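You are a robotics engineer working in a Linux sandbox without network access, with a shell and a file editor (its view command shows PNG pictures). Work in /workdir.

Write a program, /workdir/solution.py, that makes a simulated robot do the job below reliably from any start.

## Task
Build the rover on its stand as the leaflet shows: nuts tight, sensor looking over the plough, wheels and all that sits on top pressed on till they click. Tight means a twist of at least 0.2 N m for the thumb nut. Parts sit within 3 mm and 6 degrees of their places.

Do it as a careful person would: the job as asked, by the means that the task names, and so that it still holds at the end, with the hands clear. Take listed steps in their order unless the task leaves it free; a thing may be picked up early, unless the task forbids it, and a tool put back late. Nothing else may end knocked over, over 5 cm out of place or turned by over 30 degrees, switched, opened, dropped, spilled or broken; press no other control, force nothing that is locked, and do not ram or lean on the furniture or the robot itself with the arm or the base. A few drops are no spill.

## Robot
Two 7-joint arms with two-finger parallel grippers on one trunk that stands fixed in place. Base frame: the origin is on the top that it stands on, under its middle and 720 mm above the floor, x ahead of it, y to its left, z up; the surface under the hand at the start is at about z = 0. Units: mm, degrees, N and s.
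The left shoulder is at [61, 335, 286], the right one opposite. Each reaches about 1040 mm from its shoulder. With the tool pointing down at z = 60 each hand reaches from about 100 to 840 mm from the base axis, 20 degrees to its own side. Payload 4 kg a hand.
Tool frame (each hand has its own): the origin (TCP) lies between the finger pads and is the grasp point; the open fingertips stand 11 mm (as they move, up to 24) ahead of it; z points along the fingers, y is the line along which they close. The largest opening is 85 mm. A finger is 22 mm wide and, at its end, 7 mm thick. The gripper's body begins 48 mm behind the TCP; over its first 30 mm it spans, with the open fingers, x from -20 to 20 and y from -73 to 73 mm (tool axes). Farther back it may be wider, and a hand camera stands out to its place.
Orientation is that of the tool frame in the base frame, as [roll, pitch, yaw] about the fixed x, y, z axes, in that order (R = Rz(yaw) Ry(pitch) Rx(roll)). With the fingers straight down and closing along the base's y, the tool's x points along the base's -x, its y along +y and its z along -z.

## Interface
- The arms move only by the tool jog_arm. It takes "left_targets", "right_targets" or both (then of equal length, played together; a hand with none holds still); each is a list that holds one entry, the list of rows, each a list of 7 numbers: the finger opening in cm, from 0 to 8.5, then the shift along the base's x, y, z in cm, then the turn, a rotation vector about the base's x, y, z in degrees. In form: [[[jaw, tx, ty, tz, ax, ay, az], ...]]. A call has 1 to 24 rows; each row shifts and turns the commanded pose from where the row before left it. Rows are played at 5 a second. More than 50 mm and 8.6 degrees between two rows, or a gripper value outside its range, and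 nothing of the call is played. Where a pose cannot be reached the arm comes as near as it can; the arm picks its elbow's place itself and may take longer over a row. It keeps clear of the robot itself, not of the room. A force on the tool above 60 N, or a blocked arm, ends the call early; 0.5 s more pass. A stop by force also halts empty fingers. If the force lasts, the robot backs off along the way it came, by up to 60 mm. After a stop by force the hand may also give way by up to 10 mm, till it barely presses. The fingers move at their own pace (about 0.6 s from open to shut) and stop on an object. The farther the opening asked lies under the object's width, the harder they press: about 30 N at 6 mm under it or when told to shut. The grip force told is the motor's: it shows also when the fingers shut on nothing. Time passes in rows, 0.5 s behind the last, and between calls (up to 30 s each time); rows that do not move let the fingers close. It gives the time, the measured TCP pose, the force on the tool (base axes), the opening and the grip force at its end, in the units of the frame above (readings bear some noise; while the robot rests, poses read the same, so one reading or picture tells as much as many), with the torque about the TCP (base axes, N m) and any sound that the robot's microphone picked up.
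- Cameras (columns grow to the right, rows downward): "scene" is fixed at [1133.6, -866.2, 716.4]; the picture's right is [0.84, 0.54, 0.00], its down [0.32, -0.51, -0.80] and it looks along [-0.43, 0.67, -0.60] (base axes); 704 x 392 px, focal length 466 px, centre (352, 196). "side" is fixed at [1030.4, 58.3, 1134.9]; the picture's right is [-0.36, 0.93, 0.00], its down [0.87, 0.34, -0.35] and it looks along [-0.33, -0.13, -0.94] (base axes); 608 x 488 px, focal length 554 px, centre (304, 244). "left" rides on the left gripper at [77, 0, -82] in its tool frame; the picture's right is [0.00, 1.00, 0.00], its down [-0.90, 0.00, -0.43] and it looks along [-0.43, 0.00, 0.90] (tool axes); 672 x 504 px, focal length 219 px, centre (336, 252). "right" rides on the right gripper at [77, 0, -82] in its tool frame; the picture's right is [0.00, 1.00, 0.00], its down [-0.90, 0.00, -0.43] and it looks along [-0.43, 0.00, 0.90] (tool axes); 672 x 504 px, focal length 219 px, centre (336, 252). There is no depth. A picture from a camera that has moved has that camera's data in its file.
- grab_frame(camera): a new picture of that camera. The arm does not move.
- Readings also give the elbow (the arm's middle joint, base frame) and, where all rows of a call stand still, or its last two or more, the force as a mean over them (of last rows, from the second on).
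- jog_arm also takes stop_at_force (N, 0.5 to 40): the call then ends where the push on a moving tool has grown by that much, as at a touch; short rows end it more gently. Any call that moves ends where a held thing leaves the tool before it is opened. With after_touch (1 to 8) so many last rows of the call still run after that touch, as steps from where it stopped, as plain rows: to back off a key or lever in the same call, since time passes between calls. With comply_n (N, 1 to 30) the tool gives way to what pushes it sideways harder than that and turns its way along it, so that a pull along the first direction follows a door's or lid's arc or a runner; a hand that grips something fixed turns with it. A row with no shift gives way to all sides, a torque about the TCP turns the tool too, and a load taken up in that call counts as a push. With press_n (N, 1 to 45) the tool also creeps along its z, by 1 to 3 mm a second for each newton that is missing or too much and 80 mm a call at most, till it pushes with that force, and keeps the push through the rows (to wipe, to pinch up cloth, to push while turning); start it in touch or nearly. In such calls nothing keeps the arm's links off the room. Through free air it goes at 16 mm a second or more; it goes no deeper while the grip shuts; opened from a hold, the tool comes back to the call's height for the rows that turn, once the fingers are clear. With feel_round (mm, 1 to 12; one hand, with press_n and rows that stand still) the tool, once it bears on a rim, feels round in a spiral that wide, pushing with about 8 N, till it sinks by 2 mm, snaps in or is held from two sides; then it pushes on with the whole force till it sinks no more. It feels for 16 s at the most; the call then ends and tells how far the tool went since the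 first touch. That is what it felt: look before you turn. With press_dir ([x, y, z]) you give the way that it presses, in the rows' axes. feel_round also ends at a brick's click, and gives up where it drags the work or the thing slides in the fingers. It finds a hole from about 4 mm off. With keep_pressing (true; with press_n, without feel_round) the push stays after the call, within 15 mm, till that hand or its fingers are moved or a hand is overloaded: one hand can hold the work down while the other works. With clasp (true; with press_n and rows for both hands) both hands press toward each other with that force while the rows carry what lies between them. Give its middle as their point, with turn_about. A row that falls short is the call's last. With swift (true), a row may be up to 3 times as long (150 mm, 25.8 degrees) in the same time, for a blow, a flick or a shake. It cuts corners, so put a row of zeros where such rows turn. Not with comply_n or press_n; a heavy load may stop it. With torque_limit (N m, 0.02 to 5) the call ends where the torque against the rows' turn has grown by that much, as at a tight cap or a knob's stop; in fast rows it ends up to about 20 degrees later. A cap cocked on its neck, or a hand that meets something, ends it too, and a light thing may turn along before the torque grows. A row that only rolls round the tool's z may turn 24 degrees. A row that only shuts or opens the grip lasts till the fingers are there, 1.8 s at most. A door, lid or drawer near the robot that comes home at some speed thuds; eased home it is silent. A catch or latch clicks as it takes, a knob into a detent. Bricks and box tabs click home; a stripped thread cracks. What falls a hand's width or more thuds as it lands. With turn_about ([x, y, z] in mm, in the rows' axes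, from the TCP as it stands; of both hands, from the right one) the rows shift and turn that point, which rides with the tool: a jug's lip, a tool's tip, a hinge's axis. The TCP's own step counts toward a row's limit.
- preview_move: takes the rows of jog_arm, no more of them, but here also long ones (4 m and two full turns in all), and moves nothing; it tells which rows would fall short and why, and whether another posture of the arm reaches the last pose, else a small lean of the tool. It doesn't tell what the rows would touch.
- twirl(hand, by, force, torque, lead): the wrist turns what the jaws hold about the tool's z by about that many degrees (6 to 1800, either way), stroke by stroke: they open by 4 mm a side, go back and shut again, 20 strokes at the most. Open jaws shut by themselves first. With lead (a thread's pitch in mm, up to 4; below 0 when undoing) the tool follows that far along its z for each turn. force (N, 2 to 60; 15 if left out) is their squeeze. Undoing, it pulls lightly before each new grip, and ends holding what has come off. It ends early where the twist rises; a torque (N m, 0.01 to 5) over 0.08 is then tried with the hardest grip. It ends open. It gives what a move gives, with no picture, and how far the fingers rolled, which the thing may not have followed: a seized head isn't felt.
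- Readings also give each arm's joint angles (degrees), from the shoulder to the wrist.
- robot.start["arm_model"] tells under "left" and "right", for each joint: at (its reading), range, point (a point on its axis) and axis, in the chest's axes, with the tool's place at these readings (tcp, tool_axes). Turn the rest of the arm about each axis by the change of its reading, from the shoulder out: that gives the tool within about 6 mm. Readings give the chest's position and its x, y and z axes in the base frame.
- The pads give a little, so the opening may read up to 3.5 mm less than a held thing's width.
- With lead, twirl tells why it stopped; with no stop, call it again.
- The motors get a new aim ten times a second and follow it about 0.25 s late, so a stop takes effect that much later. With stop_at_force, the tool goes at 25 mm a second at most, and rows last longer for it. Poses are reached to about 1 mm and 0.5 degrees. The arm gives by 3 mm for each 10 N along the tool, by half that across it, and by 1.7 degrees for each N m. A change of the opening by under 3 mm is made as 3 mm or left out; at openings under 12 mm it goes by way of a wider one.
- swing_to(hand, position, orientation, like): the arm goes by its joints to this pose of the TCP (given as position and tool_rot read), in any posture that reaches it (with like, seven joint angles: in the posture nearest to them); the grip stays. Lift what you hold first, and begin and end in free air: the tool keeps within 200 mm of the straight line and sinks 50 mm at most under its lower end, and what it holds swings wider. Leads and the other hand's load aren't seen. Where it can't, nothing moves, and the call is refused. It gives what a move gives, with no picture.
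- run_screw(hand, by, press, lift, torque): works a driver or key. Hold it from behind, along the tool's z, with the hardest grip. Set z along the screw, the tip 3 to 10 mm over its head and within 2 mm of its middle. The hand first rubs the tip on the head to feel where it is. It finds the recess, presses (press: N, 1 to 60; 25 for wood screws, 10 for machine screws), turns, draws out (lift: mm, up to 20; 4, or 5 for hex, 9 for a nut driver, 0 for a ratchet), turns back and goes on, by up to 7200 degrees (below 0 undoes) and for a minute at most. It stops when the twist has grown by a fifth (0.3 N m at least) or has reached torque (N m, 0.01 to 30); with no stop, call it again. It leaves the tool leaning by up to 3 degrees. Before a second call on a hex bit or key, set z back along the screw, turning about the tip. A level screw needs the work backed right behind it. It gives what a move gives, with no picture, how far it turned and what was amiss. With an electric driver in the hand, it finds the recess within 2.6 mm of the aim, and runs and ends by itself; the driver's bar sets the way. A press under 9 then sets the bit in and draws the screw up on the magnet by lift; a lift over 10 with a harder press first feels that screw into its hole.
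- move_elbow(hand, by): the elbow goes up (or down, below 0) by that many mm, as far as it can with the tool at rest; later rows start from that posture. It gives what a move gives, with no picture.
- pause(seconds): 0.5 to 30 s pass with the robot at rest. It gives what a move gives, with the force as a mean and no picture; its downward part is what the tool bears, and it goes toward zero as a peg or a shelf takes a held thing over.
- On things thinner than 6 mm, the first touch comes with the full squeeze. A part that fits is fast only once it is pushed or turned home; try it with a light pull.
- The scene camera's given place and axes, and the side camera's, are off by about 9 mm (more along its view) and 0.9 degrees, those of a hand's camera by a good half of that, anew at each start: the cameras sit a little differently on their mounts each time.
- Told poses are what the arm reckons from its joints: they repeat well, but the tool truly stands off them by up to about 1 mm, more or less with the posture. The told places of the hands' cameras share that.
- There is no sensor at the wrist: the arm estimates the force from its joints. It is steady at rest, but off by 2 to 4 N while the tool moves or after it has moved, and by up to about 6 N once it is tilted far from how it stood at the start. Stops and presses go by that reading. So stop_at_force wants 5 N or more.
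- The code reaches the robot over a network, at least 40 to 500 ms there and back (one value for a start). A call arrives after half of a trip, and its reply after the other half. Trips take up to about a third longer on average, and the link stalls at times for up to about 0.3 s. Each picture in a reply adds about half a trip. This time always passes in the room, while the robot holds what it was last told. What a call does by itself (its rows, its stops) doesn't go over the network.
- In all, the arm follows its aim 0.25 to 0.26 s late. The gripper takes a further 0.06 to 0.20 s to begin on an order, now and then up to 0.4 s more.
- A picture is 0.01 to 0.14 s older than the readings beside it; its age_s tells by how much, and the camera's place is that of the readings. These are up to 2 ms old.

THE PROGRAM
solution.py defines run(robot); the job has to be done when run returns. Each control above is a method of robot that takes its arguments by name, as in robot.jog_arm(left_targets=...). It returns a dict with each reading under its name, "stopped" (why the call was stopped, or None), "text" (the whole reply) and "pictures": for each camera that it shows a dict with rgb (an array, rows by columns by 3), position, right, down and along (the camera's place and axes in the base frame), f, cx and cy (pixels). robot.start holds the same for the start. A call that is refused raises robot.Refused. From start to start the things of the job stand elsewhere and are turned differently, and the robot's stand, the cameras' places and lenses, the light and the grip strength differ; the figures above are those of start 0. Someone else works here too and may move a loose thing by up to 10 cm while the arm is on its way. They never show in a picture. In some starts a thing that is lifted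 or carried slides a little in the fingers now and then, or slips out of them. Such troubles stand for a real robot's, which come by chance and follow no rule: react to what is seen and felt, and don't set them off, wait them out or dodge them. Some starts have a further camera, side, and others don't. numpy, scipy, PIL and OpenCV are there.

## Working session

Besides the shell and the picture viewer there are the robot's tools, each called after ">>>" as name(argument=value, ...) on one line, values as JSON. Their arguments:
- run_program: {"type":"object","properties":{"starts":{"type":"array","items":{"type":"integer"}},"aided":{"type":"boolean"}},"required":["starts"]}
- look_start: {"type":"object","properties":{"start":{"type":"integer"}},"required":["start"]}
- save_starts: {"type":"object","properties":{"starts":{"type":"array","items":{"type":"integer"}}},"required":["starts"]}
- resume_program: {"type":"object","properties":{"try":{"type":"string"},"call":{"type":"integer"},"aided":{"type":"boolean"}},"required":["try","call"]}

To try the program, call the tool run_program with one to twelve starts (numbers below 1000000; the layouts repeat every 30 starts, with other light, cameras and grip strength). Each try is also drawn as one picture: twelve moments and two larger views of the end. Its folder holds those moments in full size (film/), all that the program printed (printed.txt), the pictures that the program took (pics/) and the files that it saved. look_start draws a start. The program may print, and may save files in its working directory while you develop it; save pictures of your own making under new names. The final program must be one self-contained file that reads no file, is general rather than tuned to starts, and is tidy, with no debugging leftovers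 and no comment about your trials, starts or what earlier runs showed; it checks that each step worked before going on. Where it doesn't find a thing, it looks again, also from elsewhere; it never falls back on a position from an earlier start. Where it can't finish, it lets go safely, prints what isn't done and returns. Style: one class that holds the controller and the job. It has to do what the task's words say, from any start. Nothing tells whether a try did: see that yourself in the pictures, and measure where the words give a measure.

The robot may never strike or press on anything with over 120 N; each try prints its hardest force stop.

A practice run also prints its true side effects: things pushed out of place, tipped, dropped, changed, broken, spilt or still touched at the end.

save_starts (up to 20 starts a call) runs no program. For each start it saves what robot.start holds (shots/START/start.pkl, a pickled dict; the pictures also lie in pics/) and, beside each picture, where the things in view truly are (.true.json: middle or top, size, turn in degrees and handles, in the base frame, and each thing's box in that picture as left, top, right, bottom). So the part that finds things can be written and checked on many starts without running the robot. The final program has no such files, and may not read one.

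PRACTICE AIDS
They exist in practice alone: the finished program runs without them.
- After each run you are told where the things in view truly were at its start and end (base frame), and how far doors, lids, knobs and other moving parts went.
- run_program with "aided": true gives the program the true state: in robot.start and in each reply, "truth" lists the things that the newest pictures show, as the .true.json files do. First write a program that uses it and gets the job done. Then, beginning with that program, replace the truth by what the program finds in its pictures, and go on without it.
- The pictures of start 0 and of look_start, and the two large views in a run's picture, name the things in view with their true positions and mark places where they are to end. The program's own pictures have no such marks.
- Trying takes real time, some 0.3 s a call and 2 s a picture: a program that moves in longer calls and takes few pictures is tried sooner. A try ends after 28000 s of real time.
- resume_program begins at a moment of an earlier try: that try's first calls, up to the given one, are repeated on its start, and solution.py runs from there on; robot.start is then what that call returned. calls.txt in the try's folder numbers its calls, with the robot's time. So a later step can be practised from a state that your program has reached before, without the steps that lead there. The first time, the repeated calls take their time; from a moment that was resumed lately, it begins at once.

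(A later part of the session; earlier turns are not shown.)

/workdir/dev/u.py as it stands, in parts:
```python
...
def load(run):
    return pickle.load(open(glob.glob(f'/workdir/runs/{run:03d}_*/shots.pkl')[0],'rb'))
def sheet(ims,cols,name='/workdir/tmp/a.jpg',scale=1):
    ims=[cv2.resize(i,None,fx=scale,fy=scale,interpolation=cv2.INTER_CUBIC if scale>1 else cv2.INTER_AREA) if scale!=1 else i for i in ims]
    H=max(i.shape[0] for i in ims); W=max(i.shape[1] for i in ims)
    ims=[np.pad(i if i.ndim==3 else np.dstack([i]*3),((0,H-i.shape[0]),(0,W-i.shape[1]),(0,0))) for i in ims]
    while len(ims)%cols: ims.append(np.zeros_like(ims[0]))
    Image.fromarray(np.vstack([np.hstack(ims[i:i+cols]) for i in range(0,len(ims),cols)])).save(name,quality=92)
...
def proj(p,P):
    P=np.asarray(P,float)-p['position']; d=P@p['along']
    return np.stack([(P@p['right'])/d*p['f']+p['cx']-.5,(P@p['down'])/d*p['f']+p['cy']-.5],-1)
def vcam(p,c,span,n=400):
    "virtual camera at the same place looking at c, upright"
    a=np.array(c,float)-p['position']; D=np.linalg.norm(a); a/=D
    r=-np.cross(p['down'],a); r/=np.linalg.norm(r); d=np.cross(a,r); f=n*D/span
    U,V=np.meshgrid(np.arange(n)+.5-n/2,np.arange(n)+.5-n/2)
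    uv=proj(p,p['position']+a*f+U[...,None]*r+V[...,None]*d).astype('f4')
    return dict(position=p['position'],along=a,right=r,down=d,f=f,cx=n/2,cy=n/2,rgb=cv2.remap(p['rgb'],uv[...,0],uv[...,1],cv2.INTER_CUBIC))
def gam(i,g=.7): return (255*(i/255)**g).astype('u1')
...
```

View /workdir/tmp/a.jpg

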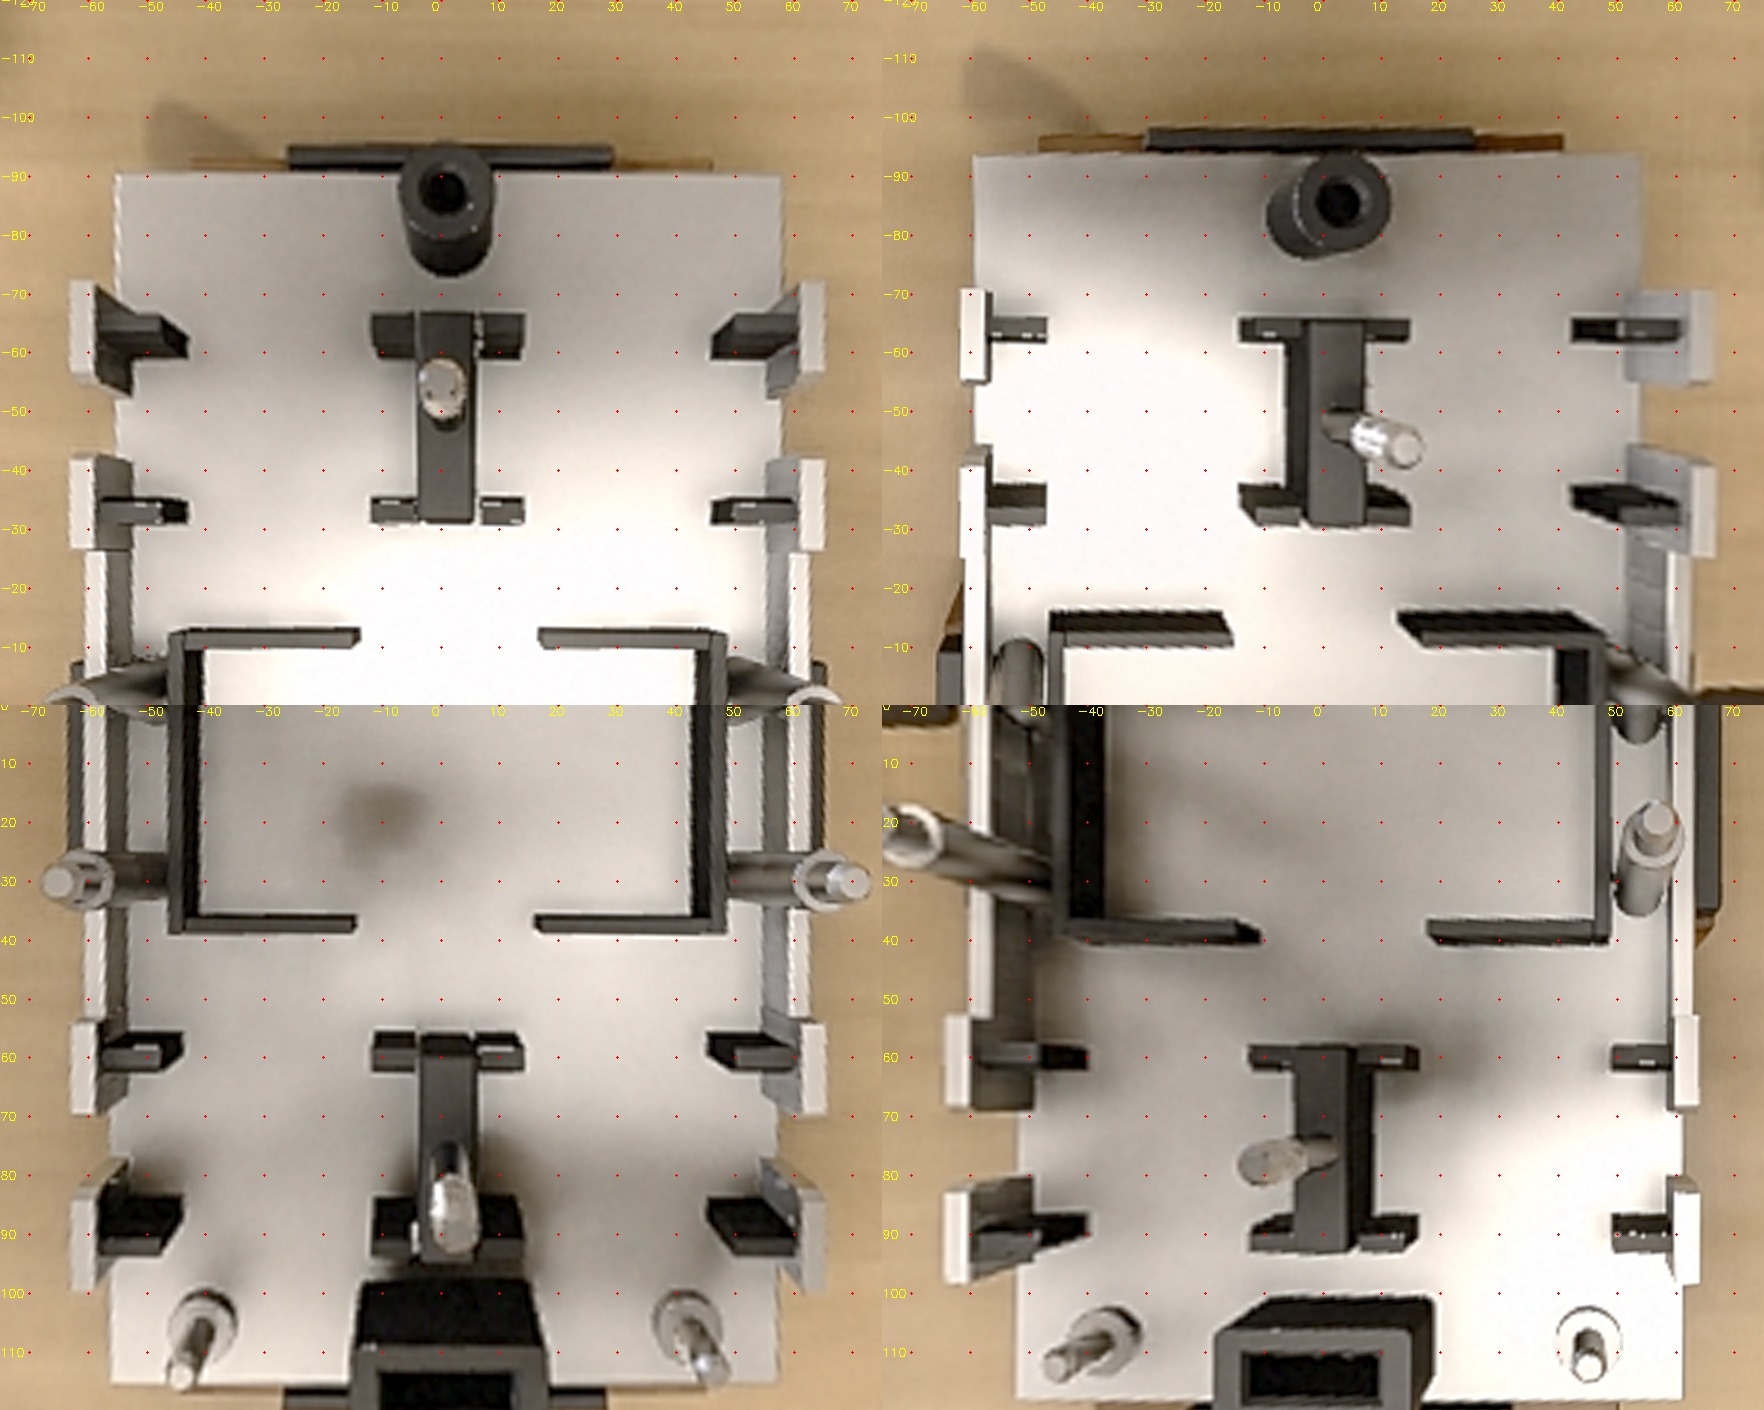

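```bash
cd /workdir/dev; cat > geom.py <<'E'
import numpy as np, cv2
from types import SimpleNamespace as NS
from scipy.spatial.transform import Rotation as Rot
def pose(p=(0,0,0),**turns):
    T=np.eye(4); T[:3,3]=p
    for a,d in turns.items(): T[:3,:3]=T[:3,:3]@Rot.from_euler(a,d,degrees=True).as_matrix()
    return T
def apply(T,P): return np.asarray(P,float)@T[:3,:3].T+T[:3,3]
def prism(section,span,axis=2,round_=False,solid=True,place=None,drawn=True):
    v=np.array([np.roll([a,b,c],axis+1) for c in span for a,b in section],float)
    return NS(v=v if place is None else apply(place,v),round=round_,solid=solid,drawn=drawn)
def box(x,y,z,**k): return prism([(x[0],y[0]),(x[1],y[0]),(x[1],y[1]),(x[0],y[1])],z,**k)
def rod(r,span,at=(0,0),n=24,**k):
    a=(np.arange(n)+.5)*2*np.pi/n; r=r*np.pi/n/np.sin(np.pi/n)
    return prism(np.c_[np.cos(a),np.sin(a)]*r+at,span,round_=True,**k)
def ring(r,z,at=(0,0),out=1,**k): return rod(r,(z-out,z),at,n=16,solid=False,**k)
def shape(prisms):
    A,B,F1,F2,SH,PL,ID,solid=[],[],[],[],[],[],[],[]
    nf=0
    for k,p in enumerate(prisms):
        v=p.v; n=len(v)//2; i=np.arange(n); j=(i+1)%n; ax=v[n]-v[0]
        N=np.vstack([np.cross(v[j]-v[i],ax),ax,ax]); O=np.vstack([v[:n],v[0],v[n]])
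        N*=(np.sign(((O-v.mean(0))*N).sum(1))/np.linalg.norm(N,axis=1))[:,None]
        PL.append(np.c_[N,-(N*O).sum(1)]); solid.append(p.solid)
        sets=[(i+n,j+n,i if p.solid else i*0+n+1,i*0+n+1,True)]
        if p.solid: sets+=[(i,j,i,i*0+n,True),(j,j+n,i,j,not p.round)]
        for a,b,f,g,s in sets if p.drawn else []:
            A.append(v[a]);B.append(v[b]);F1.append(f+nf);F2.append(g+nf);SH.append(np.full(n,s));ID.append(np.full(n,k))
        nf+=n+2
    c=np.concatenate; W=[p for p,s in zip(PL,solid) if s]
    return NS(a=c(A),b=c(B),f1=c(F1),f2=c(F2),sharp=c(SH),planes=c(PL),part=c(ID),walls=c(W),starts=np.cumsum([0]+[len(w) for w in W[:-1]]))
def hidden(m,eye,P):
    de=(m.walls[:,:3]@eye+m.walls[:,3]+.05); dp=(P@m.walls[:,:3].T+m.walls[:,3]+.05)
    with np.errstate(all='ignore'): t=de/(de-dp)
    ent=np.where(de>0,np.where(dp>0,2,t),0); ex=np.where((de<=0)&(dp>0),t,1)
    return (np.maximum.reduceat(ent,m.starts,1)<np.minimum.reduceat(ex,m.starts,1)).any(1)
def samples(m,eye,step=2.5):
    fr=m.planes[:,:3]@eye+m.planes[:,3]>0
    sil=fr[m.f1]!=fr[m.f2]; e=np.flatnonzero(sil|(fr[m.f1]&m.sharp))
    n=np.maximum(1,np.round(np.linalg.norm(m.b[e]-m.a[e],axis=1)/step)).astype(int)
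    t=np.concatenate([(np.arange(k)+.5)/k for k in n]); e=np.repeat(e,n)
    ok=~hidden(m,eye,m.a[e]+(m.b[e]-m.a[e])*t[:,None])
    return e[ok],t[ok],sil[e[ok]]
def search(img,uv,nrm,L):
    s=np.arange(-L-1,L+1.01,.5); tan=nrm[:,::-1]*[1,-1]; prof=0
    for k in(-1,0,1):
        g=(uv[:,None]+k*.7*tan[:,None]+s[None,:,None]*nrm[:,None]).astype('f4'); prof=prof+cv2.remap(img,g[...,0],g[...,1],cv2.INTER_LINEAR)/3
    G=np.linalg.norm(prof[:,2:]-prof[:,:-2],axis=2); s=s[2:-2]; a,b,c=G[:,:-2],G[:,1:-1],G[:,2:]
    sc=np.where((b>=a)&(b>c),np.sqrt(b)*np.exp(-(s/L)**2),0); k=sc.argmax(1); i=np.arange(len(k))
    a,b,c=a[i,k],b[i,k],c[i,k]
    return s[k]+.25*(a-c)/np.minimum(a-2*b+c,-1e-6),np.where(sc[i,k]>0,b,0)
E
cat > fitm.py <<'E'
from u import *
from geom import *
np.set_printoptions(precision=2,suppress=True,linewidth=200)
S=pickle.load(open('S27.pkl','rb'))
GM={h:cv2.dilate((np.percentile([s['rgb'].max(2) for s in S if s['cam']==h],60,0)<80).astype('u1'),np.ones((13,13))) for h in('left','right')}
def fit(build,par,T,views,free=(0,1,5),fixed=(),Ls=(6,4,3,2,2,1.5,1.5),span=100,show=None,jit=.3,gm=None):
    par=dict(par); names=[k for k in par if k not in fixed]; p0=dict(par); off=np.zeros((len(views),3))
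    for L in Ls:
        m=shape(build(NS(**par))); ms=[shape(build(NS(**{**par,k:par[k]+.01}))) for k in names]
        nu=len(names)+6+off.size; H=np.zeros((nu,nu)); g=np.zeros(nu); vis=[]; rs=[]
        for vi,p in enumerate(views):
            p=dict(p,position=p['position']-off[vi]); img=cv2.GaussianBlur(p['rgb'].astype('f4'),(0,0),.6)
            e,t,sil=samples(m,apply(np.linalg.inv(T),p['position']),1.5)
            pt=lambda m,t=t:apply(T,m.a[e]+(m.b[e]-m.a[e])*t[:,None])
            P=pt(m); uv=proj(p,P); d=proj(p,pt(m,t+.01))-uv; n=d[:,::-1]*[1,-1]/np.linalg.norm(d,axis=1,keepdims=True)
            ok=(uv>5).all(1)&(uv<[666,498]).all(1); ui=np.clip(uv,0,[671,503]).astype(int); ok&=(GM[p['cam']] if gm is None else gm)[ui[:,1],ui[:,0]]==0
            r,mag=search(img,uv,n,L); w=ok*np.clip((mag-8)/30,0,1)/(1+(r/(L/3))**2)**2; r=np.where(w>0,r,0)
            dP=[pt(k) for k in ms]+[P+.01*a for a in np.eye(3)]+[P+np.cross(np.radians(.01)*a,P-T[:3,3]) for a in np.eye(3)]
            J=np.zeros((len(P),nu)); J[:,:len(dP)]=np.stack([((proj(p,q)-uv)*n).sum(1)*100 for q in dP],1)
            J[:,len(dP)+3*vi:len(dP)+3*vi+3]=J[:,len(names):len(names)+3]
            H+=J.T@(J*w[:,None]); g+=J.T@(w*r); vis.append((p,P[ok],w[ok])); rs.append(r[w>.05])
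        pr=np.r_[np.full(len(names),.3),[1e-3 if i in free else 1e9 for i in range(6)],np.full(off.size,1/jit**2)]
        x=np.linalg.solve(H+np.diag(pr),g-pr*np.r_[[par[k]-p0[k] for k in names],np.zeros(6),off.ravel()])
        for k,v in zip(names,x): par[k]+=v
        y=x[len(names):]; T=T.copy(); T[:3,3]+=y[:3]; T[:3,:3]=Rot.from_rotvec(y[3:6],degrees=True).as_matrix()@T[:3,:3]; off+=y[6:].reshape(-1,3)
    print(build.__name__,{k:round(float(v),1) for k,v in par.items()},'\n   ',T[:3,3],Rot.from_matrix(T[:3,:3]).as_euler('xyz',degrees=True),'res',np.median(abs(np.concatenate(rs))).round(2),'off',off.std(0))
    ims=[]
    for k in (show if show is not None else range(len(vis))):
        p,P,w=vis[k]; v=vcam(p,apply(T,(m.a.min(0)+m.a.max(0))/2),span,n=900 if span>200 else 360); im=gam(v['rgb']).copy()
        for q,ww in zip(proj(v,P),w): cv2.circle(im,(int(q[0]+.5),int(q[1]+.5)),1,(0,255,0) if ww>.2 else (255,0,255),-1)
        ims.append(im)
    return ims
pm=lambda a:(-a,a)
def chassis(p):
    o=[box(pm(p.L),pm(p.W),(p.z0,p.z))]
    for sx in(-1,1):
        x=sx*p.ax
        o+=[box((x-p.bl,x+p.bl),pm(p.bw),(p.z,p.bz)),rod(p.sr,(p.bz,p.sz),(x,0),12)]
        for sy in(-1,1):
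            for s in(-1,1):
                o+=[box((x+s*p.c0,x+s*p.c1),(sy*p.bw,sy*p.ci),(p.z,p.cz)),box((x+s*p.c0,x+s*p.c1),(sy*p.co,sy*p.wi),(p.z,p.cz)),box((x+s*p.w0,x+s*p.w1),(sy*p.wi,sy*p.wo),(p.z,p.wz))]
            o+=[box((sx*p.t0,sx*p.t1),(sy*p.tg,sy*p.ti),(p.z,p.tz)),rod(p.pr,(p.z,p.pz),(sx*p.px,sy*p.py),12),rod(p.qr,(p.pz,p.qz),(sx*p.px,sy*p.py),12)]
        sy=sx
        o+=[box(pm(p.t1),(sy*p.ti,sy*p.to),(p.z,p.tz)),box(pm(p.ax-p.w1),(sy*p.ri,sy*p.wo),(p.z,p.rz)),rod(p.nr,(p.z,p.nz),(p.nx,sy*p.ny),12),rod(p.mr,(p.nz,p.mz),(p.nx,sy*p.ny),12)]
        o+=[box(pm(p.s0),(sy*p.s1,sy*p.s2),(p.s3,p.s4)),box((sx*p.s5,sx*p.s6),pm(p.s7),(p.s3,p.s4))]
    o+=[rod(p.kr,(p.z,p.kz),(p.kx,0)),ring(p.kh,p.kz,(p.kx,0)),box((p.ex-p.el,p.ex+p.el),pm(p.ew),(p.z,p.ez)),box((p.ex-p.hl,p.ex+p.hl),pm(p.hw),(p.z,p.ez),solid=False)]
    return o
if __name__=='__main__':
    par=dict(L=110,W=61.5,z0=27,z=30,ax=62,bl=17,bw=4.5,bz=48,sr=3,sz=75,c0=13,c1=17,ci=13,cz=43,co=48,wi=58,wo=61.5,w0=6.5,w1=22,wz=46,t0=23,t1=25.5,tg=15,ti=45,to=47.5,tz=41,pr=4.5,pz=65,px=16,py=52.5,qr=3,qz=73,ri=58.5,rz=40,nr=5.5,nz=34,nx=98,ny=44,mr=3,mz=46,kr=7.5,kz=50,kx=-98,kh=3.5,ex=96,el=7.5,ew=16,ez=50,hl=4,hw=11,s0=22,s1=62,s2=66,s3=22,s4=32,s5=110.5,s6=114,s7=30)
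    sheet(fit(chassis,par,pose((591.7,-199.2,0)),S[:14],span=280,show=(5,9),Ls=(4,3,3,2,2,1.5,1.5)),2)
E
time python3 fitm.py
```

```text
chassis {'L': 109.4, 'W': 61.4, 'z0': 26.3, 'z': 30.8, 'ax': 62.1, 'bl': 17.0, 'bw': 4.7, 'bz': 48.2, 'sr': 3.0, 'sz': 74.9, 'c0': 13.0, 'c1': 17.5, 'ci': 12.9, 'cz': 44.1, 'co': 48.1, 'wi': 58.2, 'wo': 62.0, 'w0': 5.9, 'w1': 22.1, 'wz': 47.6, 't0': 23.1, 't1': 25.7, 'tg': 16.3, 'ti': 45.1, 'to': 47.8, 'tz': 42.4, 'pr': 4.5, 'pz': 66.2, 'px': 16.0, 'py': 53.1, 'qr': 3.0, 'qz': 73.1, 'ri': 58.4, 'rz': 42.0, 'nr': 6.1, 'nz': 34.7, 'nx': 98.1, 'ny': 44.1, 'mr': 3.0, 'mz': 46.1, 'kr': 7.9, 'kz': 50.0, 'kx': -98.1, 'kh': 3.3, 'ex': 96.8, 'el': 6.3, 'ew': 15.9, 'ez': 50.8, 'hl': 5.5, 'hw': 10.8, 's0': 21.8, 's1': 62.5, 's2': 65.7, 's3': 23.7, 's4': 31.8, 's5': 109.2, 's6': 114.4, 's7': 29.9} 
    [ 591.32 -198.98    0.  ] [-0.   -0.   -0.03] res 0.19 off [0.15 0.15 0.13]
real	0m9.820s
user	0m15.179s
sys	0m0.523s
```

View /workdir/tmp/a.jpg

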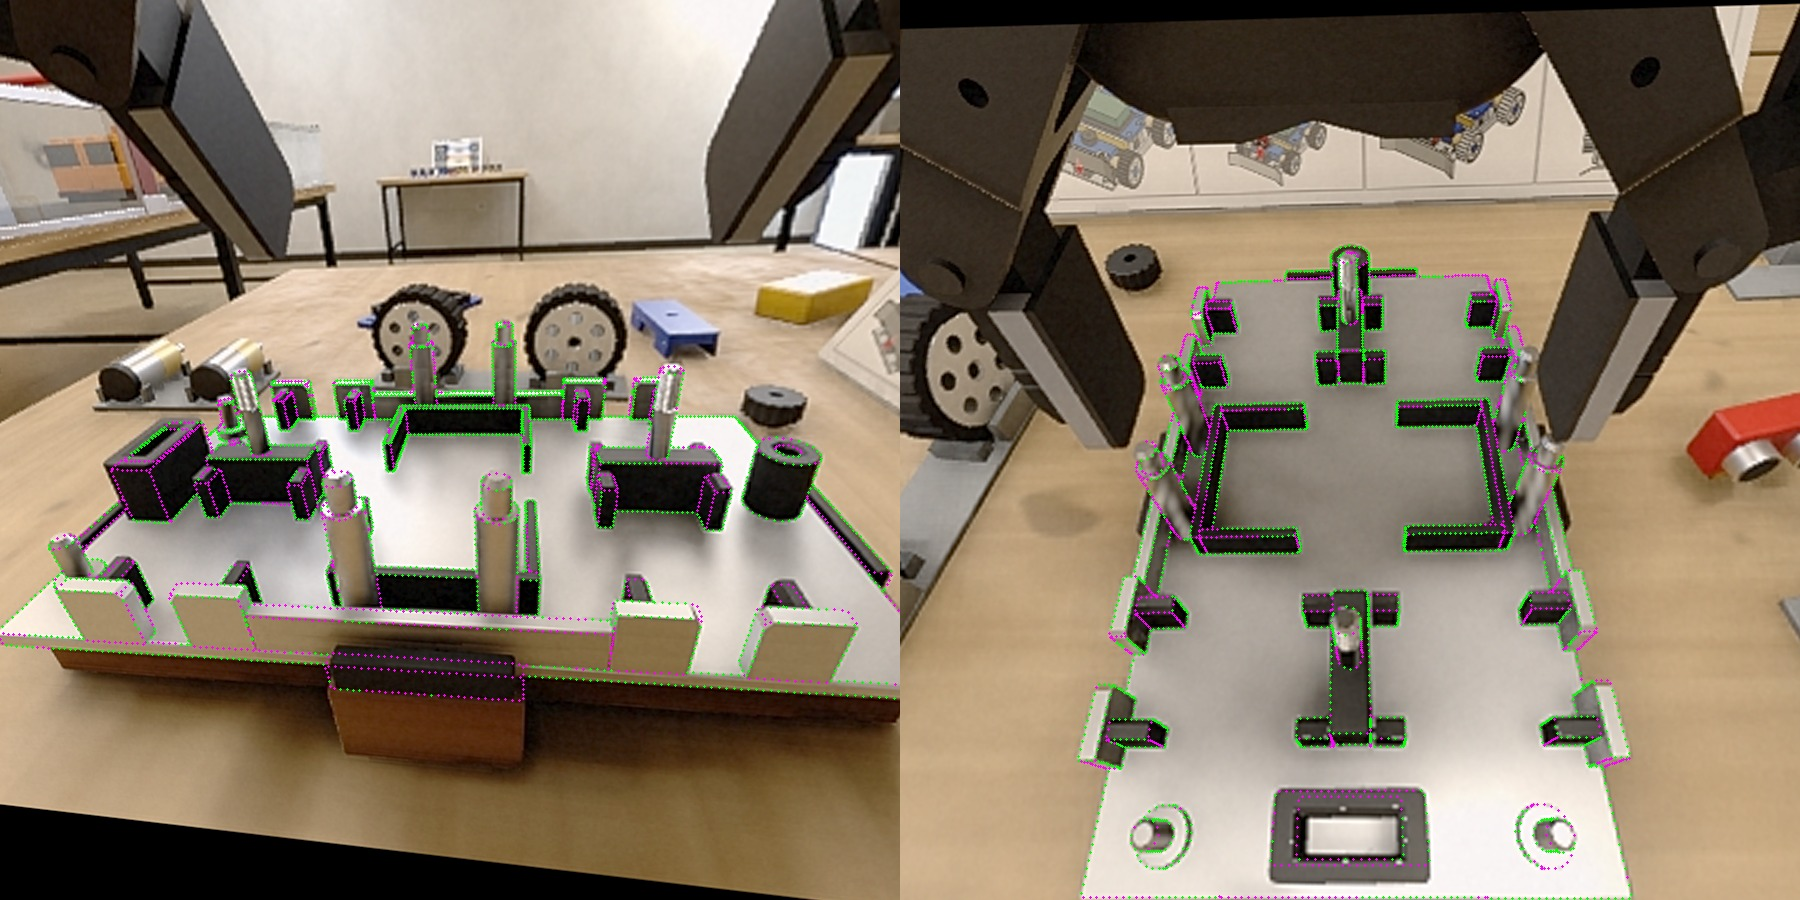

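```bash
cd /workdir/dev; export OMP_NUM_THREADS=1 OPENBLAS_NUM_THREADS=1; cat > fit2.py <<'E'
from fitm import *
V=lambda t:[s for s in S if s['tag']==t]
def motor(p): return [rod(p.r,(p.y0,p.y1),axis=1),rod(p.r,(p.y1,p.y2),axis=1),rod(p.r,(p.y2,-p.y0),axis=1),rod(p.br,(-p.y0,p.y3),axis=1,n=12),rod(p.sr,(p.y3,p.y4),axis=1,n=12)]
def clamp(p): return [box(pm(p.w),pm(p.l),(p.z1,p.z2)),ring(p.r,p.z2)]+[box((a*p.w0,a*p.w),(b*p.l0,b*p.l),(0,p.z1)) for a in(-1,1) for b in(-1,1)]
def nut(p): return [rod(p.r,(p.z0,p.z1)),ring(p.h,p.z1),rod(p.r0,(0,p.z0))]
def wheel(p): return [rod(p.r,pm(p.w),axis=1,n=32),ring(p.h,p.w2,axis=1),ring(p.h,-p.w3,axis=1,out=-1),ring(p.c,p.w4,axis=1),ring(p.b,-p.w3,axis=1,out=-1)]
def deck(p): return [box(pm(p.w),pm(p.l),(0,p.z1))]+[box((s*p.i,s*p.o),pm(p.lo),(p.z1,p.z2)) for s in(-1,1)]+[box(pm(p.i),(s*p.li,s*p.lo),(p.z1,p.z2)) for s in(-1,1)]+[ring(p.r,p.z1,(a*p.x,b*p.y)) for a in(-1,1) for b in(-1,1)]
def battery(p): return [box(pm(p.w),pm(p.l),(p.z0,p.z)),box(pm(p.a),pm(p.b),(0,p.z2),solid=False)]
def ctrl(p): return [box(pm(p.w),pm(p.l),(0,p.z))]
def sensor(p): return [box(pm(p.w),pm(p.l),(p.z0,p.z1)),box((p.f0,p.f1),pm(p.fl),(0,p.z0))]+[rod(p.r,(p.w,p.e),(s*p.y,p.z),axis=0,n=16) for s in(-1,1)]
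def mast(p): return [rod(p.r,(p.z0,p.z1),n=16),rod(p.r2,(p.z1,p.z2),n=12),prism([(p.r2,p.f0),(p.fy,p.fz),(p.r2,p.f1)],pm(.5),axis=0)]
def holder(p): return [box((p.x0,p.x1),pm(p.w),(0,p.z))]
def plough(p):
    return [box(pm(p.t),pm(p.l),(0,p.h))]+[prism([(p.t,s*p.l),(-p.t,s*p.l),(p.wx-p.t*.87,s*(p.wy+p.t*.5)),(p.wx+p.t*.87,s*(p.wy-p.t*.5))],(0,p.h)) for s in(-1,1)]+[box((p.lx,-p.t),(s*(p.y-p.lw),s*(p.y+p.lw)),(p.z0,p.z1)) for s in(-1,1)]+[ring(p.r,p.z1,(p.hx,s*p.y)) for s in(-1,1)]
if __name__=='__main__':
  I=[]
  par={'L': 110, 'W': 62, 'z0': 27, 'z': 30, 'ax': 62.1, 'bl': 17.0, 'bw': 4.7, 'bz': 48.2, 'sr': 3.0, 'sz': 74.9, 'c0': 13.0, 'c1': 17.5, 'ci': 12.9, 'cz': 44.1, 'co': 48.1, 'wi': 58.2, 'wo': 62.0, 'w0': 5.9, 'w1': 22.1, 'wz': 47.6, 't0': 23.1, 't1': 25.7, 'tg': 16.3, 'ti': 45.1, 'to': 47.8, 'tz': 42.4, 'pr': 4.5, 'pz': 66.2, 'px': 16.0, 'py': 53.1, 'qr': 3.0, 'qz': 73.1, 'ri': 58.4, 'rz': 42.0, 'nr': 6.1, 'nz': 34.7, 'nx': 98.1, 'ny': 44.1, 'mr': 3.0, 'mz': 46.1, 'kr': 7.9, 'kz': 50.0, 'kx': -98.1, 'kh': 3.3, 'ex': 98, 'el': 8, 'ew': 15.9, 'ez': 50, 'hl': 4, 'hw': 10.8, 's0': 21.8, 's1': 62.5, 's2': 66, 's3': 22, 's4': 31.8, 's5': 110.2, 's6': 114.4, 's7': 29.9}
  fit(chassis,par,pose((591.3,-199,0)),S[:14],span=280,show=(),Ls=(2,2,1.5,1.5))
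  I+=fit(motor,dict(r=12.5,y0=-26,y1=-21,y2=4,br=4.5,y3=32,sr=2.5,y4=46),pose((753,-358,16.5),z=180),V('drive motor'),free=(0,1,2,5),show=(0,1))
  I+=fit(clamp,dict(w=17,l=44,z1=9,z2=18,r=4,w0=13,l0=20),pose((454,-456,0),z=4),V('motor clamp'),show=(4,5),span=120)
  I+=fit(nut,dict(r=13,z0=4,z1=15,h=3.3,r0=7),pose((439,-317,0)),V('thumb nut'),free=(0,1),show=(1,4),span=50)
  I+=fit(wheel,dict(r=28.5,w=11,h=21,w2=11.2,w3=11.2,w4=11.5,c=7,b=3),pose((536,-361,33),z=173),V('rover wheel')+S[5:6],free=(0,1,2,5),show=(0,4,5))
  I+=fit(deck,dict(w=27,l=61,z1=6,i=24,o=27.5,lo=40.5,li=37,z2=15,r=4,x=16,y=53),pose((683,-474,0),z=-32),V('deck'),show=(0,1),span=150)
  I+=fit(battery,dict(w=21.5,l=43.5,z0=1,z=25,a=17,b=37,z2=26),pose((325,-520,0),z=-55),V('battery'),show=(0,3),span=120)
  I+=fit(ctrl,dict(w=23,l=36,z=24),pose((749,65,0),z=75),V('controller'),show=(0,),span=120)
  I+=fit(sensor,dict(w=6,l=23,z0=14,z1=38,f0=-3,f1=3,fl=10,r=8,e=14,y=12,z=26),pose((565,-55,0),z=10),V('sensor'),show=(2,4,5),span=70,Ls=(10,8,6,4,3,3,2,2,1.5))
  f=lambda i,c,sp,x,y:(vcam(S[38+i],c,sp,n=330),(x%330,y%330))
  m=lambda i,x,y:f(i,(600,215,55),150,x,y); q=lambda i,x,y:f(i,(459,190,14),190,x,y)
  for n,o in dict(top=[m(14,880,746),m(15,1186,807),m(16,1448,784)],tip=[m(14,737,798),m(15,1149,698),m(16,1589,770)],sl=[m(18,160,1145),m(19,514,1175),m(20,863,1152)],fl=[m(20,862,1062),m(19,514,1068)],
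     h1=[q(9,1088,538),q(10,1447,431),q(8,883,562)],h2=[q(9,1239,487),q(10,1496,576),q(11,1828,555)],c1=[q(9,1316,410),q(10,1581,668),q(8,768,342)],k=[q(9,1240,443),q(10,1531,600),q(8,801,385)],kb=[q(8,775,420),q(10,1558,586),q(7,408,558)]).items(): print(n,*tri(*o))
  sheet(I,5)
E
python3 fit2.py
```

```text
chassis {'L': 109.5, 'W': 61.6, 'z0': 26.6, 'z': 30.7, 'ax': 62.0, 'bl': 17.0, 'bw': 4.7, 'bz': 48.2, 'sr': 3.0, 'sz': 74.9, 'c0': 13.1, 'c1': 17.5, 'ci': 12.9, 'cz': 44.4, 'co': 48.1, 'wi': 58.2, 'wo': 62.0, 'w0': 5.9, 'w1': 22.0, 'wz': 47.7, 't0': 23.1, 't1': 25.7, 'tg': 16.3, 'ti': 45.1, 'to': 47.8, 'tz': 42.4, 'pr': 4.5, 'pz': 66.4, 'px': 16.0, 'py': 53.1, 'qr': 3.0, 'qz': 73.1, 'ri': 58.4, 'rz': 42.2, 'nr': 6.1, 'nz': 34.7, 'nx': 98.1, 'ny': 44.1, 'mr': 3.0, 'mz': 46.1, 'kr': 7.9, 'kz': 50.1, 'kx': -98.1, 'kh': 3.2, 'ex': 98.2, 'el': 7.8, 'ew': 15.7, 'ez': 50.1, 'hl': 4.4, 'hw': 10.8, 's0': 21.9, 's1': 62.5, 's2': 65.6, 's3': 22.2, 's4': 31.8, 's5': 109.5, 's6': 114.4, 's7': 29.9} 
    [ 591.31 -198.98    0.  ] [-0.   -0.   -0.03] res 0.19 off [0.14 0.14 0.13]
motor {'r': 12.5, 'y0': -25.8, 'y1': -20.3, 'y2': 4.8, 'br': 3.4, 'y3': 31.6, 'sr': 1.6, 'y4': 46.1} 
    [ 753.58 -356.98   16.47] [   0.     -0.   -179.99] res 0.2 off [0.15 0.12 0.08]
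clamp {'w': 17.0, 'l': 44.0, 'z1': 10.3, 'z2': 17.9, 'r': 3.8, 'w0': 12.9, 'l0': 18.6} 
    [ 454.02 -455.23    0.  ] [0.   0.   4.29] res 0.17 off [0.18 0.1  0.09]
nut {'r': 13.7, 'z0': 4.9, 'z1': 14.8, 'h': 3.4, 'r0': 7.0} 
    [ 439.1  -316.41    0.  ] [0. 0. 0.] res 0.31 off [0.06 0.09 0.03]
wheel {'r': 28.8, 'w': 10.3, 'h': 22.3, 'w2': 11.6, 'w3': 10.8, 'w4': 12.1, 'c': 7.6, 'b': 3.4} 
    [ 535.91 -360.02   33.59] [ -0.    -0.   173.11] res 0.27 off [0.1  0.31 0.09]
deck {'w': 27.2, 'l': 61.0, 'z1': 6.2, 'i': 23.8, 'o': 27.8, 'lo': 40.8, 'li': 36.6, 'z2': 14.2, 'r': 4.0, 'x': 15.9, 'y': 54.0} 
    [ 682.87 -473.3     0.  ] [  0.     0.   -31.58] res 0.18 off [0.1  0.15 0.28]
battery {'w': 21.6, 'l': 43.5, 'z0': 2.6, 'z': 24.9, 'a': 16.0, 'b': 35.4, 'z2': 26.7} 
    [ 325.44 -519.05    0.  ] [ -0.   -0.  -55.3] res 0.15 off [0.07 0.14 0.08]
ctrl {'w': 22.6, 'l': 35.4, 'z': 25.2} 
    [748.62  65.19  -0.  ] [ 0.   -0.   74.55] res 0.2 off [0.03 0.2  0.1 ]
sensor {'w': 6.6, 'l': 21.3, 'z0': 15.5, 'z1': 38.3, 'f0': -7.2, 'f1': 3.0, 'fl': 8.5, 'r': 9.3, 'e': 7.0, 'y': 11.6, 'z': 26.4} 
    [569.5  -51.32  -0.  ] [-0.    0.   13.05] res 0.29 off [0.13 0.11 0.08]
top [605.5  200.39 129.09] 2.2639769264963827
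tip [595.84 244.5  112.07] 2.6559425670724766
sl [605.03 198.11  52.99] 3.327570802510685
fl [605.61 199.45  96.46] 1.2459945751914157
h1 [484.44 153.42  21.4 ] 3.5033883482742643
h2 [454.35 236.82  15.6 ] 2.519288853561837
c1 [455.05 206.13 111.18] 22.2984553631859
k [443.61 237.93  44.24] 6.930768687183055
kb [424.74 238.19  15.29] 3.798769855134077
```

View /workdir/tmp/a.jpg

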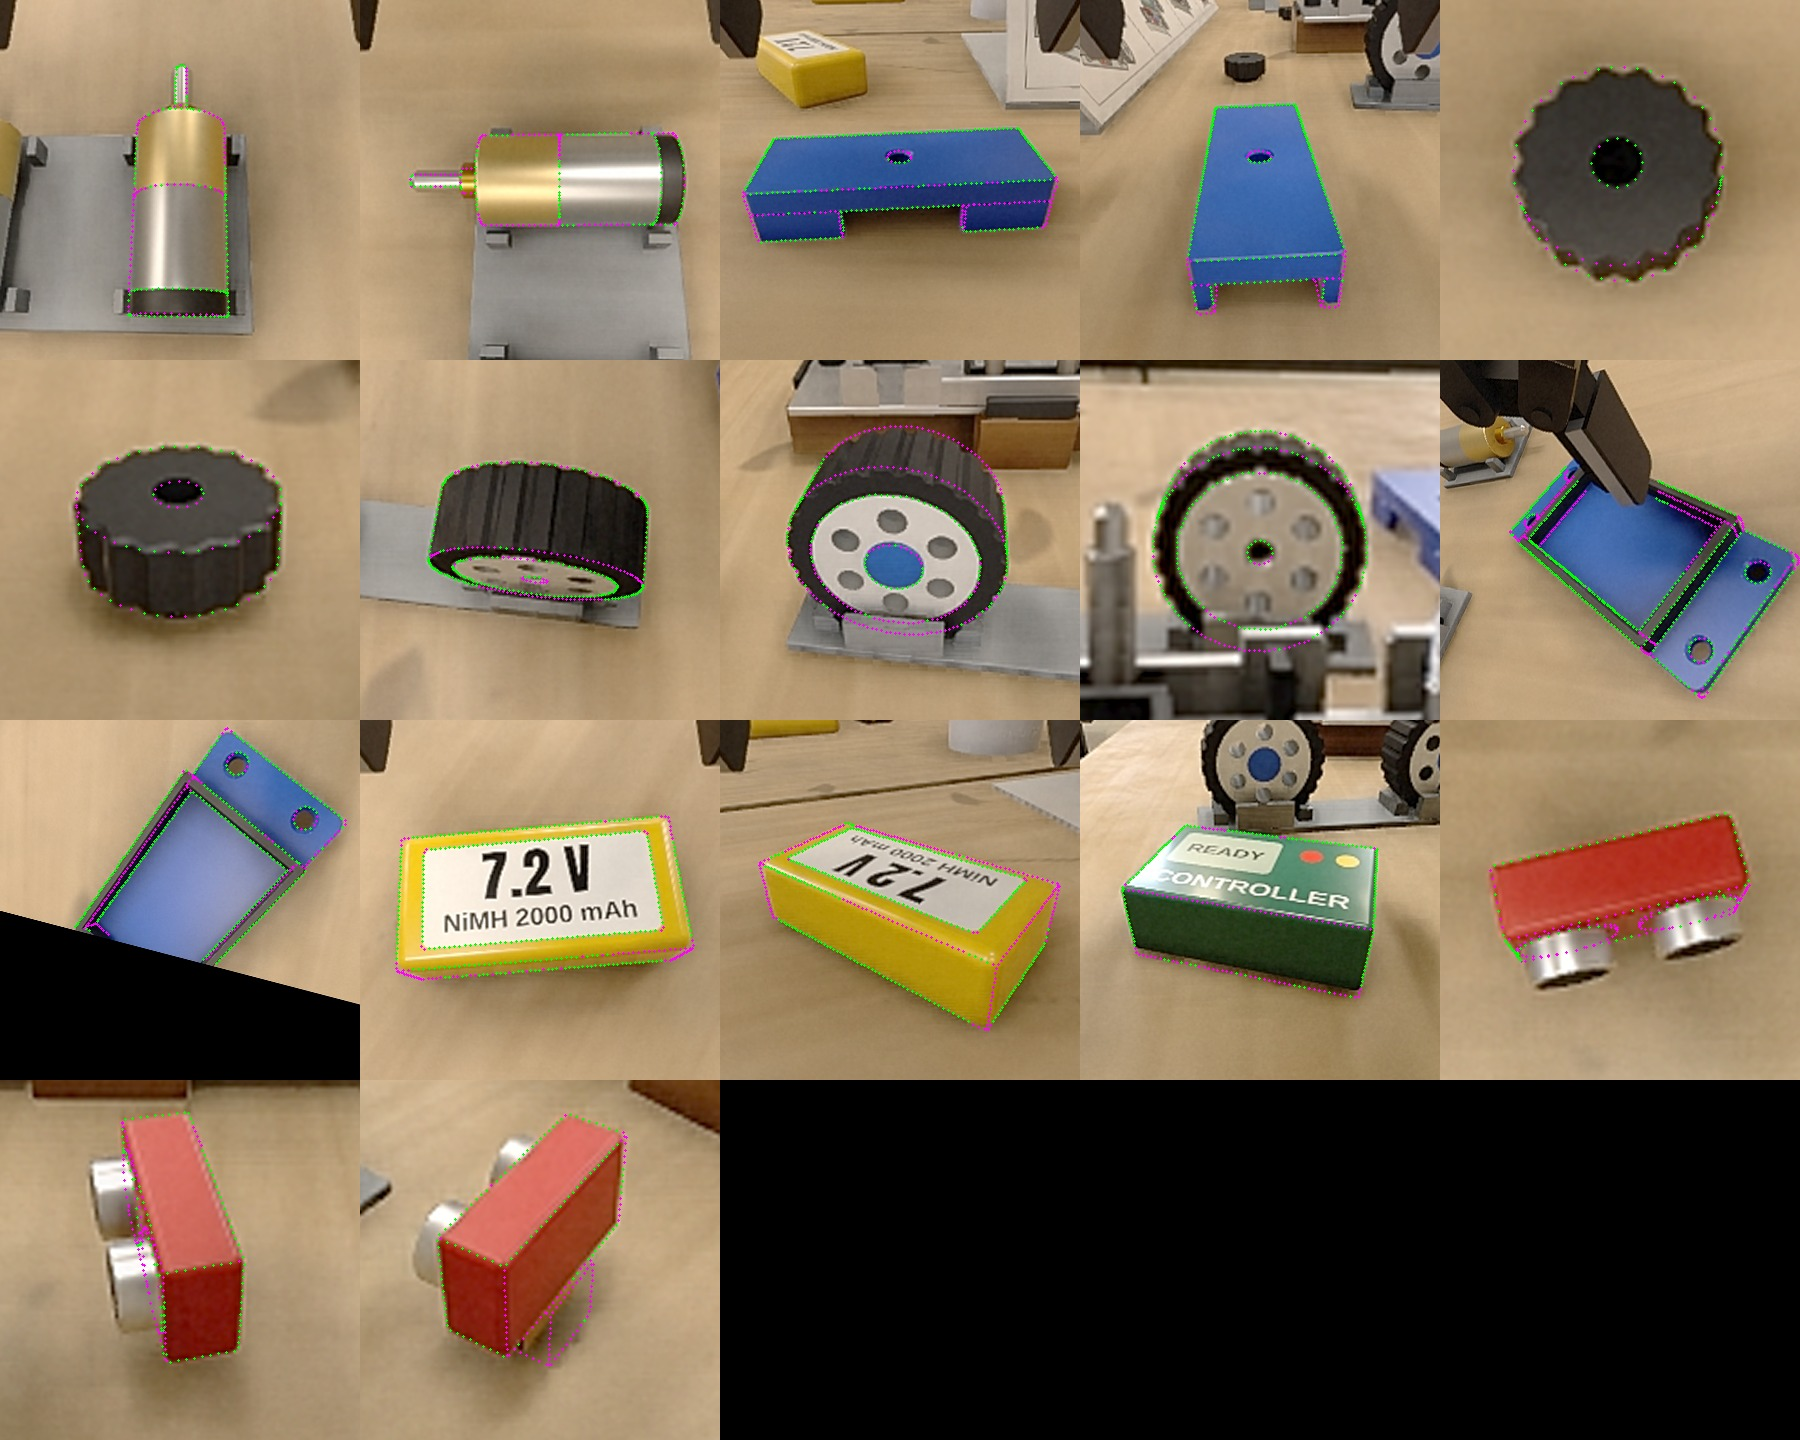

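```bash
cd /workdir/dev
export OMP_NUM_THREADS=1 OPENBLAS_NUM_THREADS=1; python3 fit2.py | head -16 > dims.txt; cat > fit3.py <<'E'
from fit2 import *
def f(i,c,sp,x,y):
    p=S[38+i]; raw=dict(p,**p['raw']); v=vcam(raw,c,sp,n=330)
    return p,proj(raw,raw['position']+ray(v,(x%330,y%330)))
m=lambda i,x,y:f(i,(600,215,55),150,x,y); q=lambda i,x,y:f(i,(459,190,14),190,x,y)
X={}
for n,o in dict(top=[m(14,880,746),m(15,1186,807),m(16,1448,784)],tip=[m(14,737,798),m(15,1149,698),m(16,1589,770)],sl=[m(18,160,1145),m(19,514,1175),m(20,863,1152)],fl=[m(20,862,1062),m(19,514,1068)],hc=[m(15,1127,825),m(16,1405,823),m(14,915,852)][::2],hd=[m(15,1305,790),m(14,787,714)],he=[m(15,1146,923),m(14,915,852)],
     h1=[q(9,1088,538),q(10,1447,431),q(8,883,562)],h2=[q(9,1239,487),q(10,1496,576),q(11,1828,555)],c1=[q(9,1316,410),q(8,768,342)],k=[q(9,1240,443),q(10,1531,600),q(8,801,385)],kb=[q(8,775,420),q(10,1558,586),q(7,408,558)]).items(): X[n]=tri(*o)[0]; print(n,*tri(*o))
T=pose((X['h1']+X['h2'])/2,z=199.5,y=-35)
for k in ('h1','h2','c1','k','kb'): print(k,apply(np.linalg.inv(T),X[k]))
kb=apply(np.linalg.inv(T),X['kb']); c1=apply(np.linalg.inv(T),X['c1'])
T=T@pose((kb[0]-1.5,0,kb[2]))
I=fit(sensor,dict(w=6.6,l=21.3,z0=15.5,z1=38.3,f0=-3.5,f1=3.5,fl=10,r=7.5,e=14,y=11.5,z=27),pose((569.5,-51.3,0),z=13),V('sensor')+[S[4]],show=(2,4,5,6),span=70,Ls=(3,3,2,2,1.5))
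I+=fit(plough,dict(t=1.5,l=58,h=34,wx=c1[0]-kb[0]+1.5,wy=abs(c1[1]),lx=-kb[0]-7,y=44,lw=8,z0=-kb[2]-8,z1=-kb[2],r=4,hx=-kb[0]+1.5),T,V('plough'),free=range(6),span=190,show=(0,1,2,3,4,5))
I+=fit(mast,dict(r=6,z0=20,z1=50,r2=2,z2=125,f0=95,f1=123,fy=44,fz=110),pose((*X['sl'][:2],0),z=11),V('mast'),span=170,show=(0,4,5,6))
I+=fit(holder,dict(x0=-20,x1=65,w=25,z=20),pose((*X['sl'][:2],0),z=11),V('mast'),span=170,show=(4,),free=(5,))
sheet(I,5)
E
python3 fit3.py | tee -a dims.txt
```

```text
top [604.91 200.44 124.51] 0.2562515885707796
tip [594.76 244.87 106.5 ] 0.14030606798447903
sl [605.22 200.75  49.06] 0.665497670516333
fl [603.39 202.46  92.3 ] 0.9087720892475508
hc [581.98 193.76 117.96] 7.327284549913755
hd [682.62 244.92   1.9 ] 2.6056509456361034
he [592.57 171.87  18.36] 0.2484050522980992
h1 [485.18 151.96  13.25] 0.7303580556492543
h2 [456.07 234.95  11.77] 0.23339285258767897
c1 [425.86 266.44  40.48] 0.020276716139996143
k [442.76 237.6   37.22] 8.639832605917144
kb [423.54 240.11   6.35] 0.9211567901995426
h1 [ 0.53 43.97  0.53]
h2 [ -0.53 -43.97  -0.53]
c1 [ 30.65 -83.74  12.68]
k [ 23.62 -50.92  13.63]
kb [ 20.07 -59.7  -21.57]
sensor {'w': 6.6, 'l': 21.2, 'z0': 15.5, 'z1': 38.1, 'f0': -2.9, 'f1': 3.7, 'fl': 9.9, 'r': 7.7, 'e': 13.9, 'y': 11.8, 'z': 26.5} 
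    [569.54 -51.27   0.  ] [ 0.   -0.   13.16] res 0.26 off [0.12 0.09 0.07]
plough {'t': 1.9, 'l': 58.6, 'h': 34.4, 'wx': 11.6, 'wy': 84.0, 'lx': -28.3, 'y': 43.9, 'lw': 9.0, 'z0': 14.9, 'z1': 22.4, 'r': 3.4, 'hx': -18.8} 
    [443.8  184.26   5.86] [   0.05  -34.63 -160.82] res 0.13 off [0.16 0.14 0.07]
mast {'r': 6.8, 'z0': 23.3, 'z1': 49.5, 'r2': 2.1, 'z2': 123.9, 'f0': 92.0, 'f1': 121.6, 'fy': 42.8, 'fz': 108.7} 
    [605.16 200.22  -0.  ] [ 0.   -0.   11.72] res 0.17 off [0.12 0.09 0.17]
holder {'x0': -18.8, 'x1': 63.3, 'w': 25.8, 'z': 22.4} 
    [605.22 200.75   0.  ] [ 0.  -0.  12.8] res 0.22 off [0.15 0.22 0.23]
```

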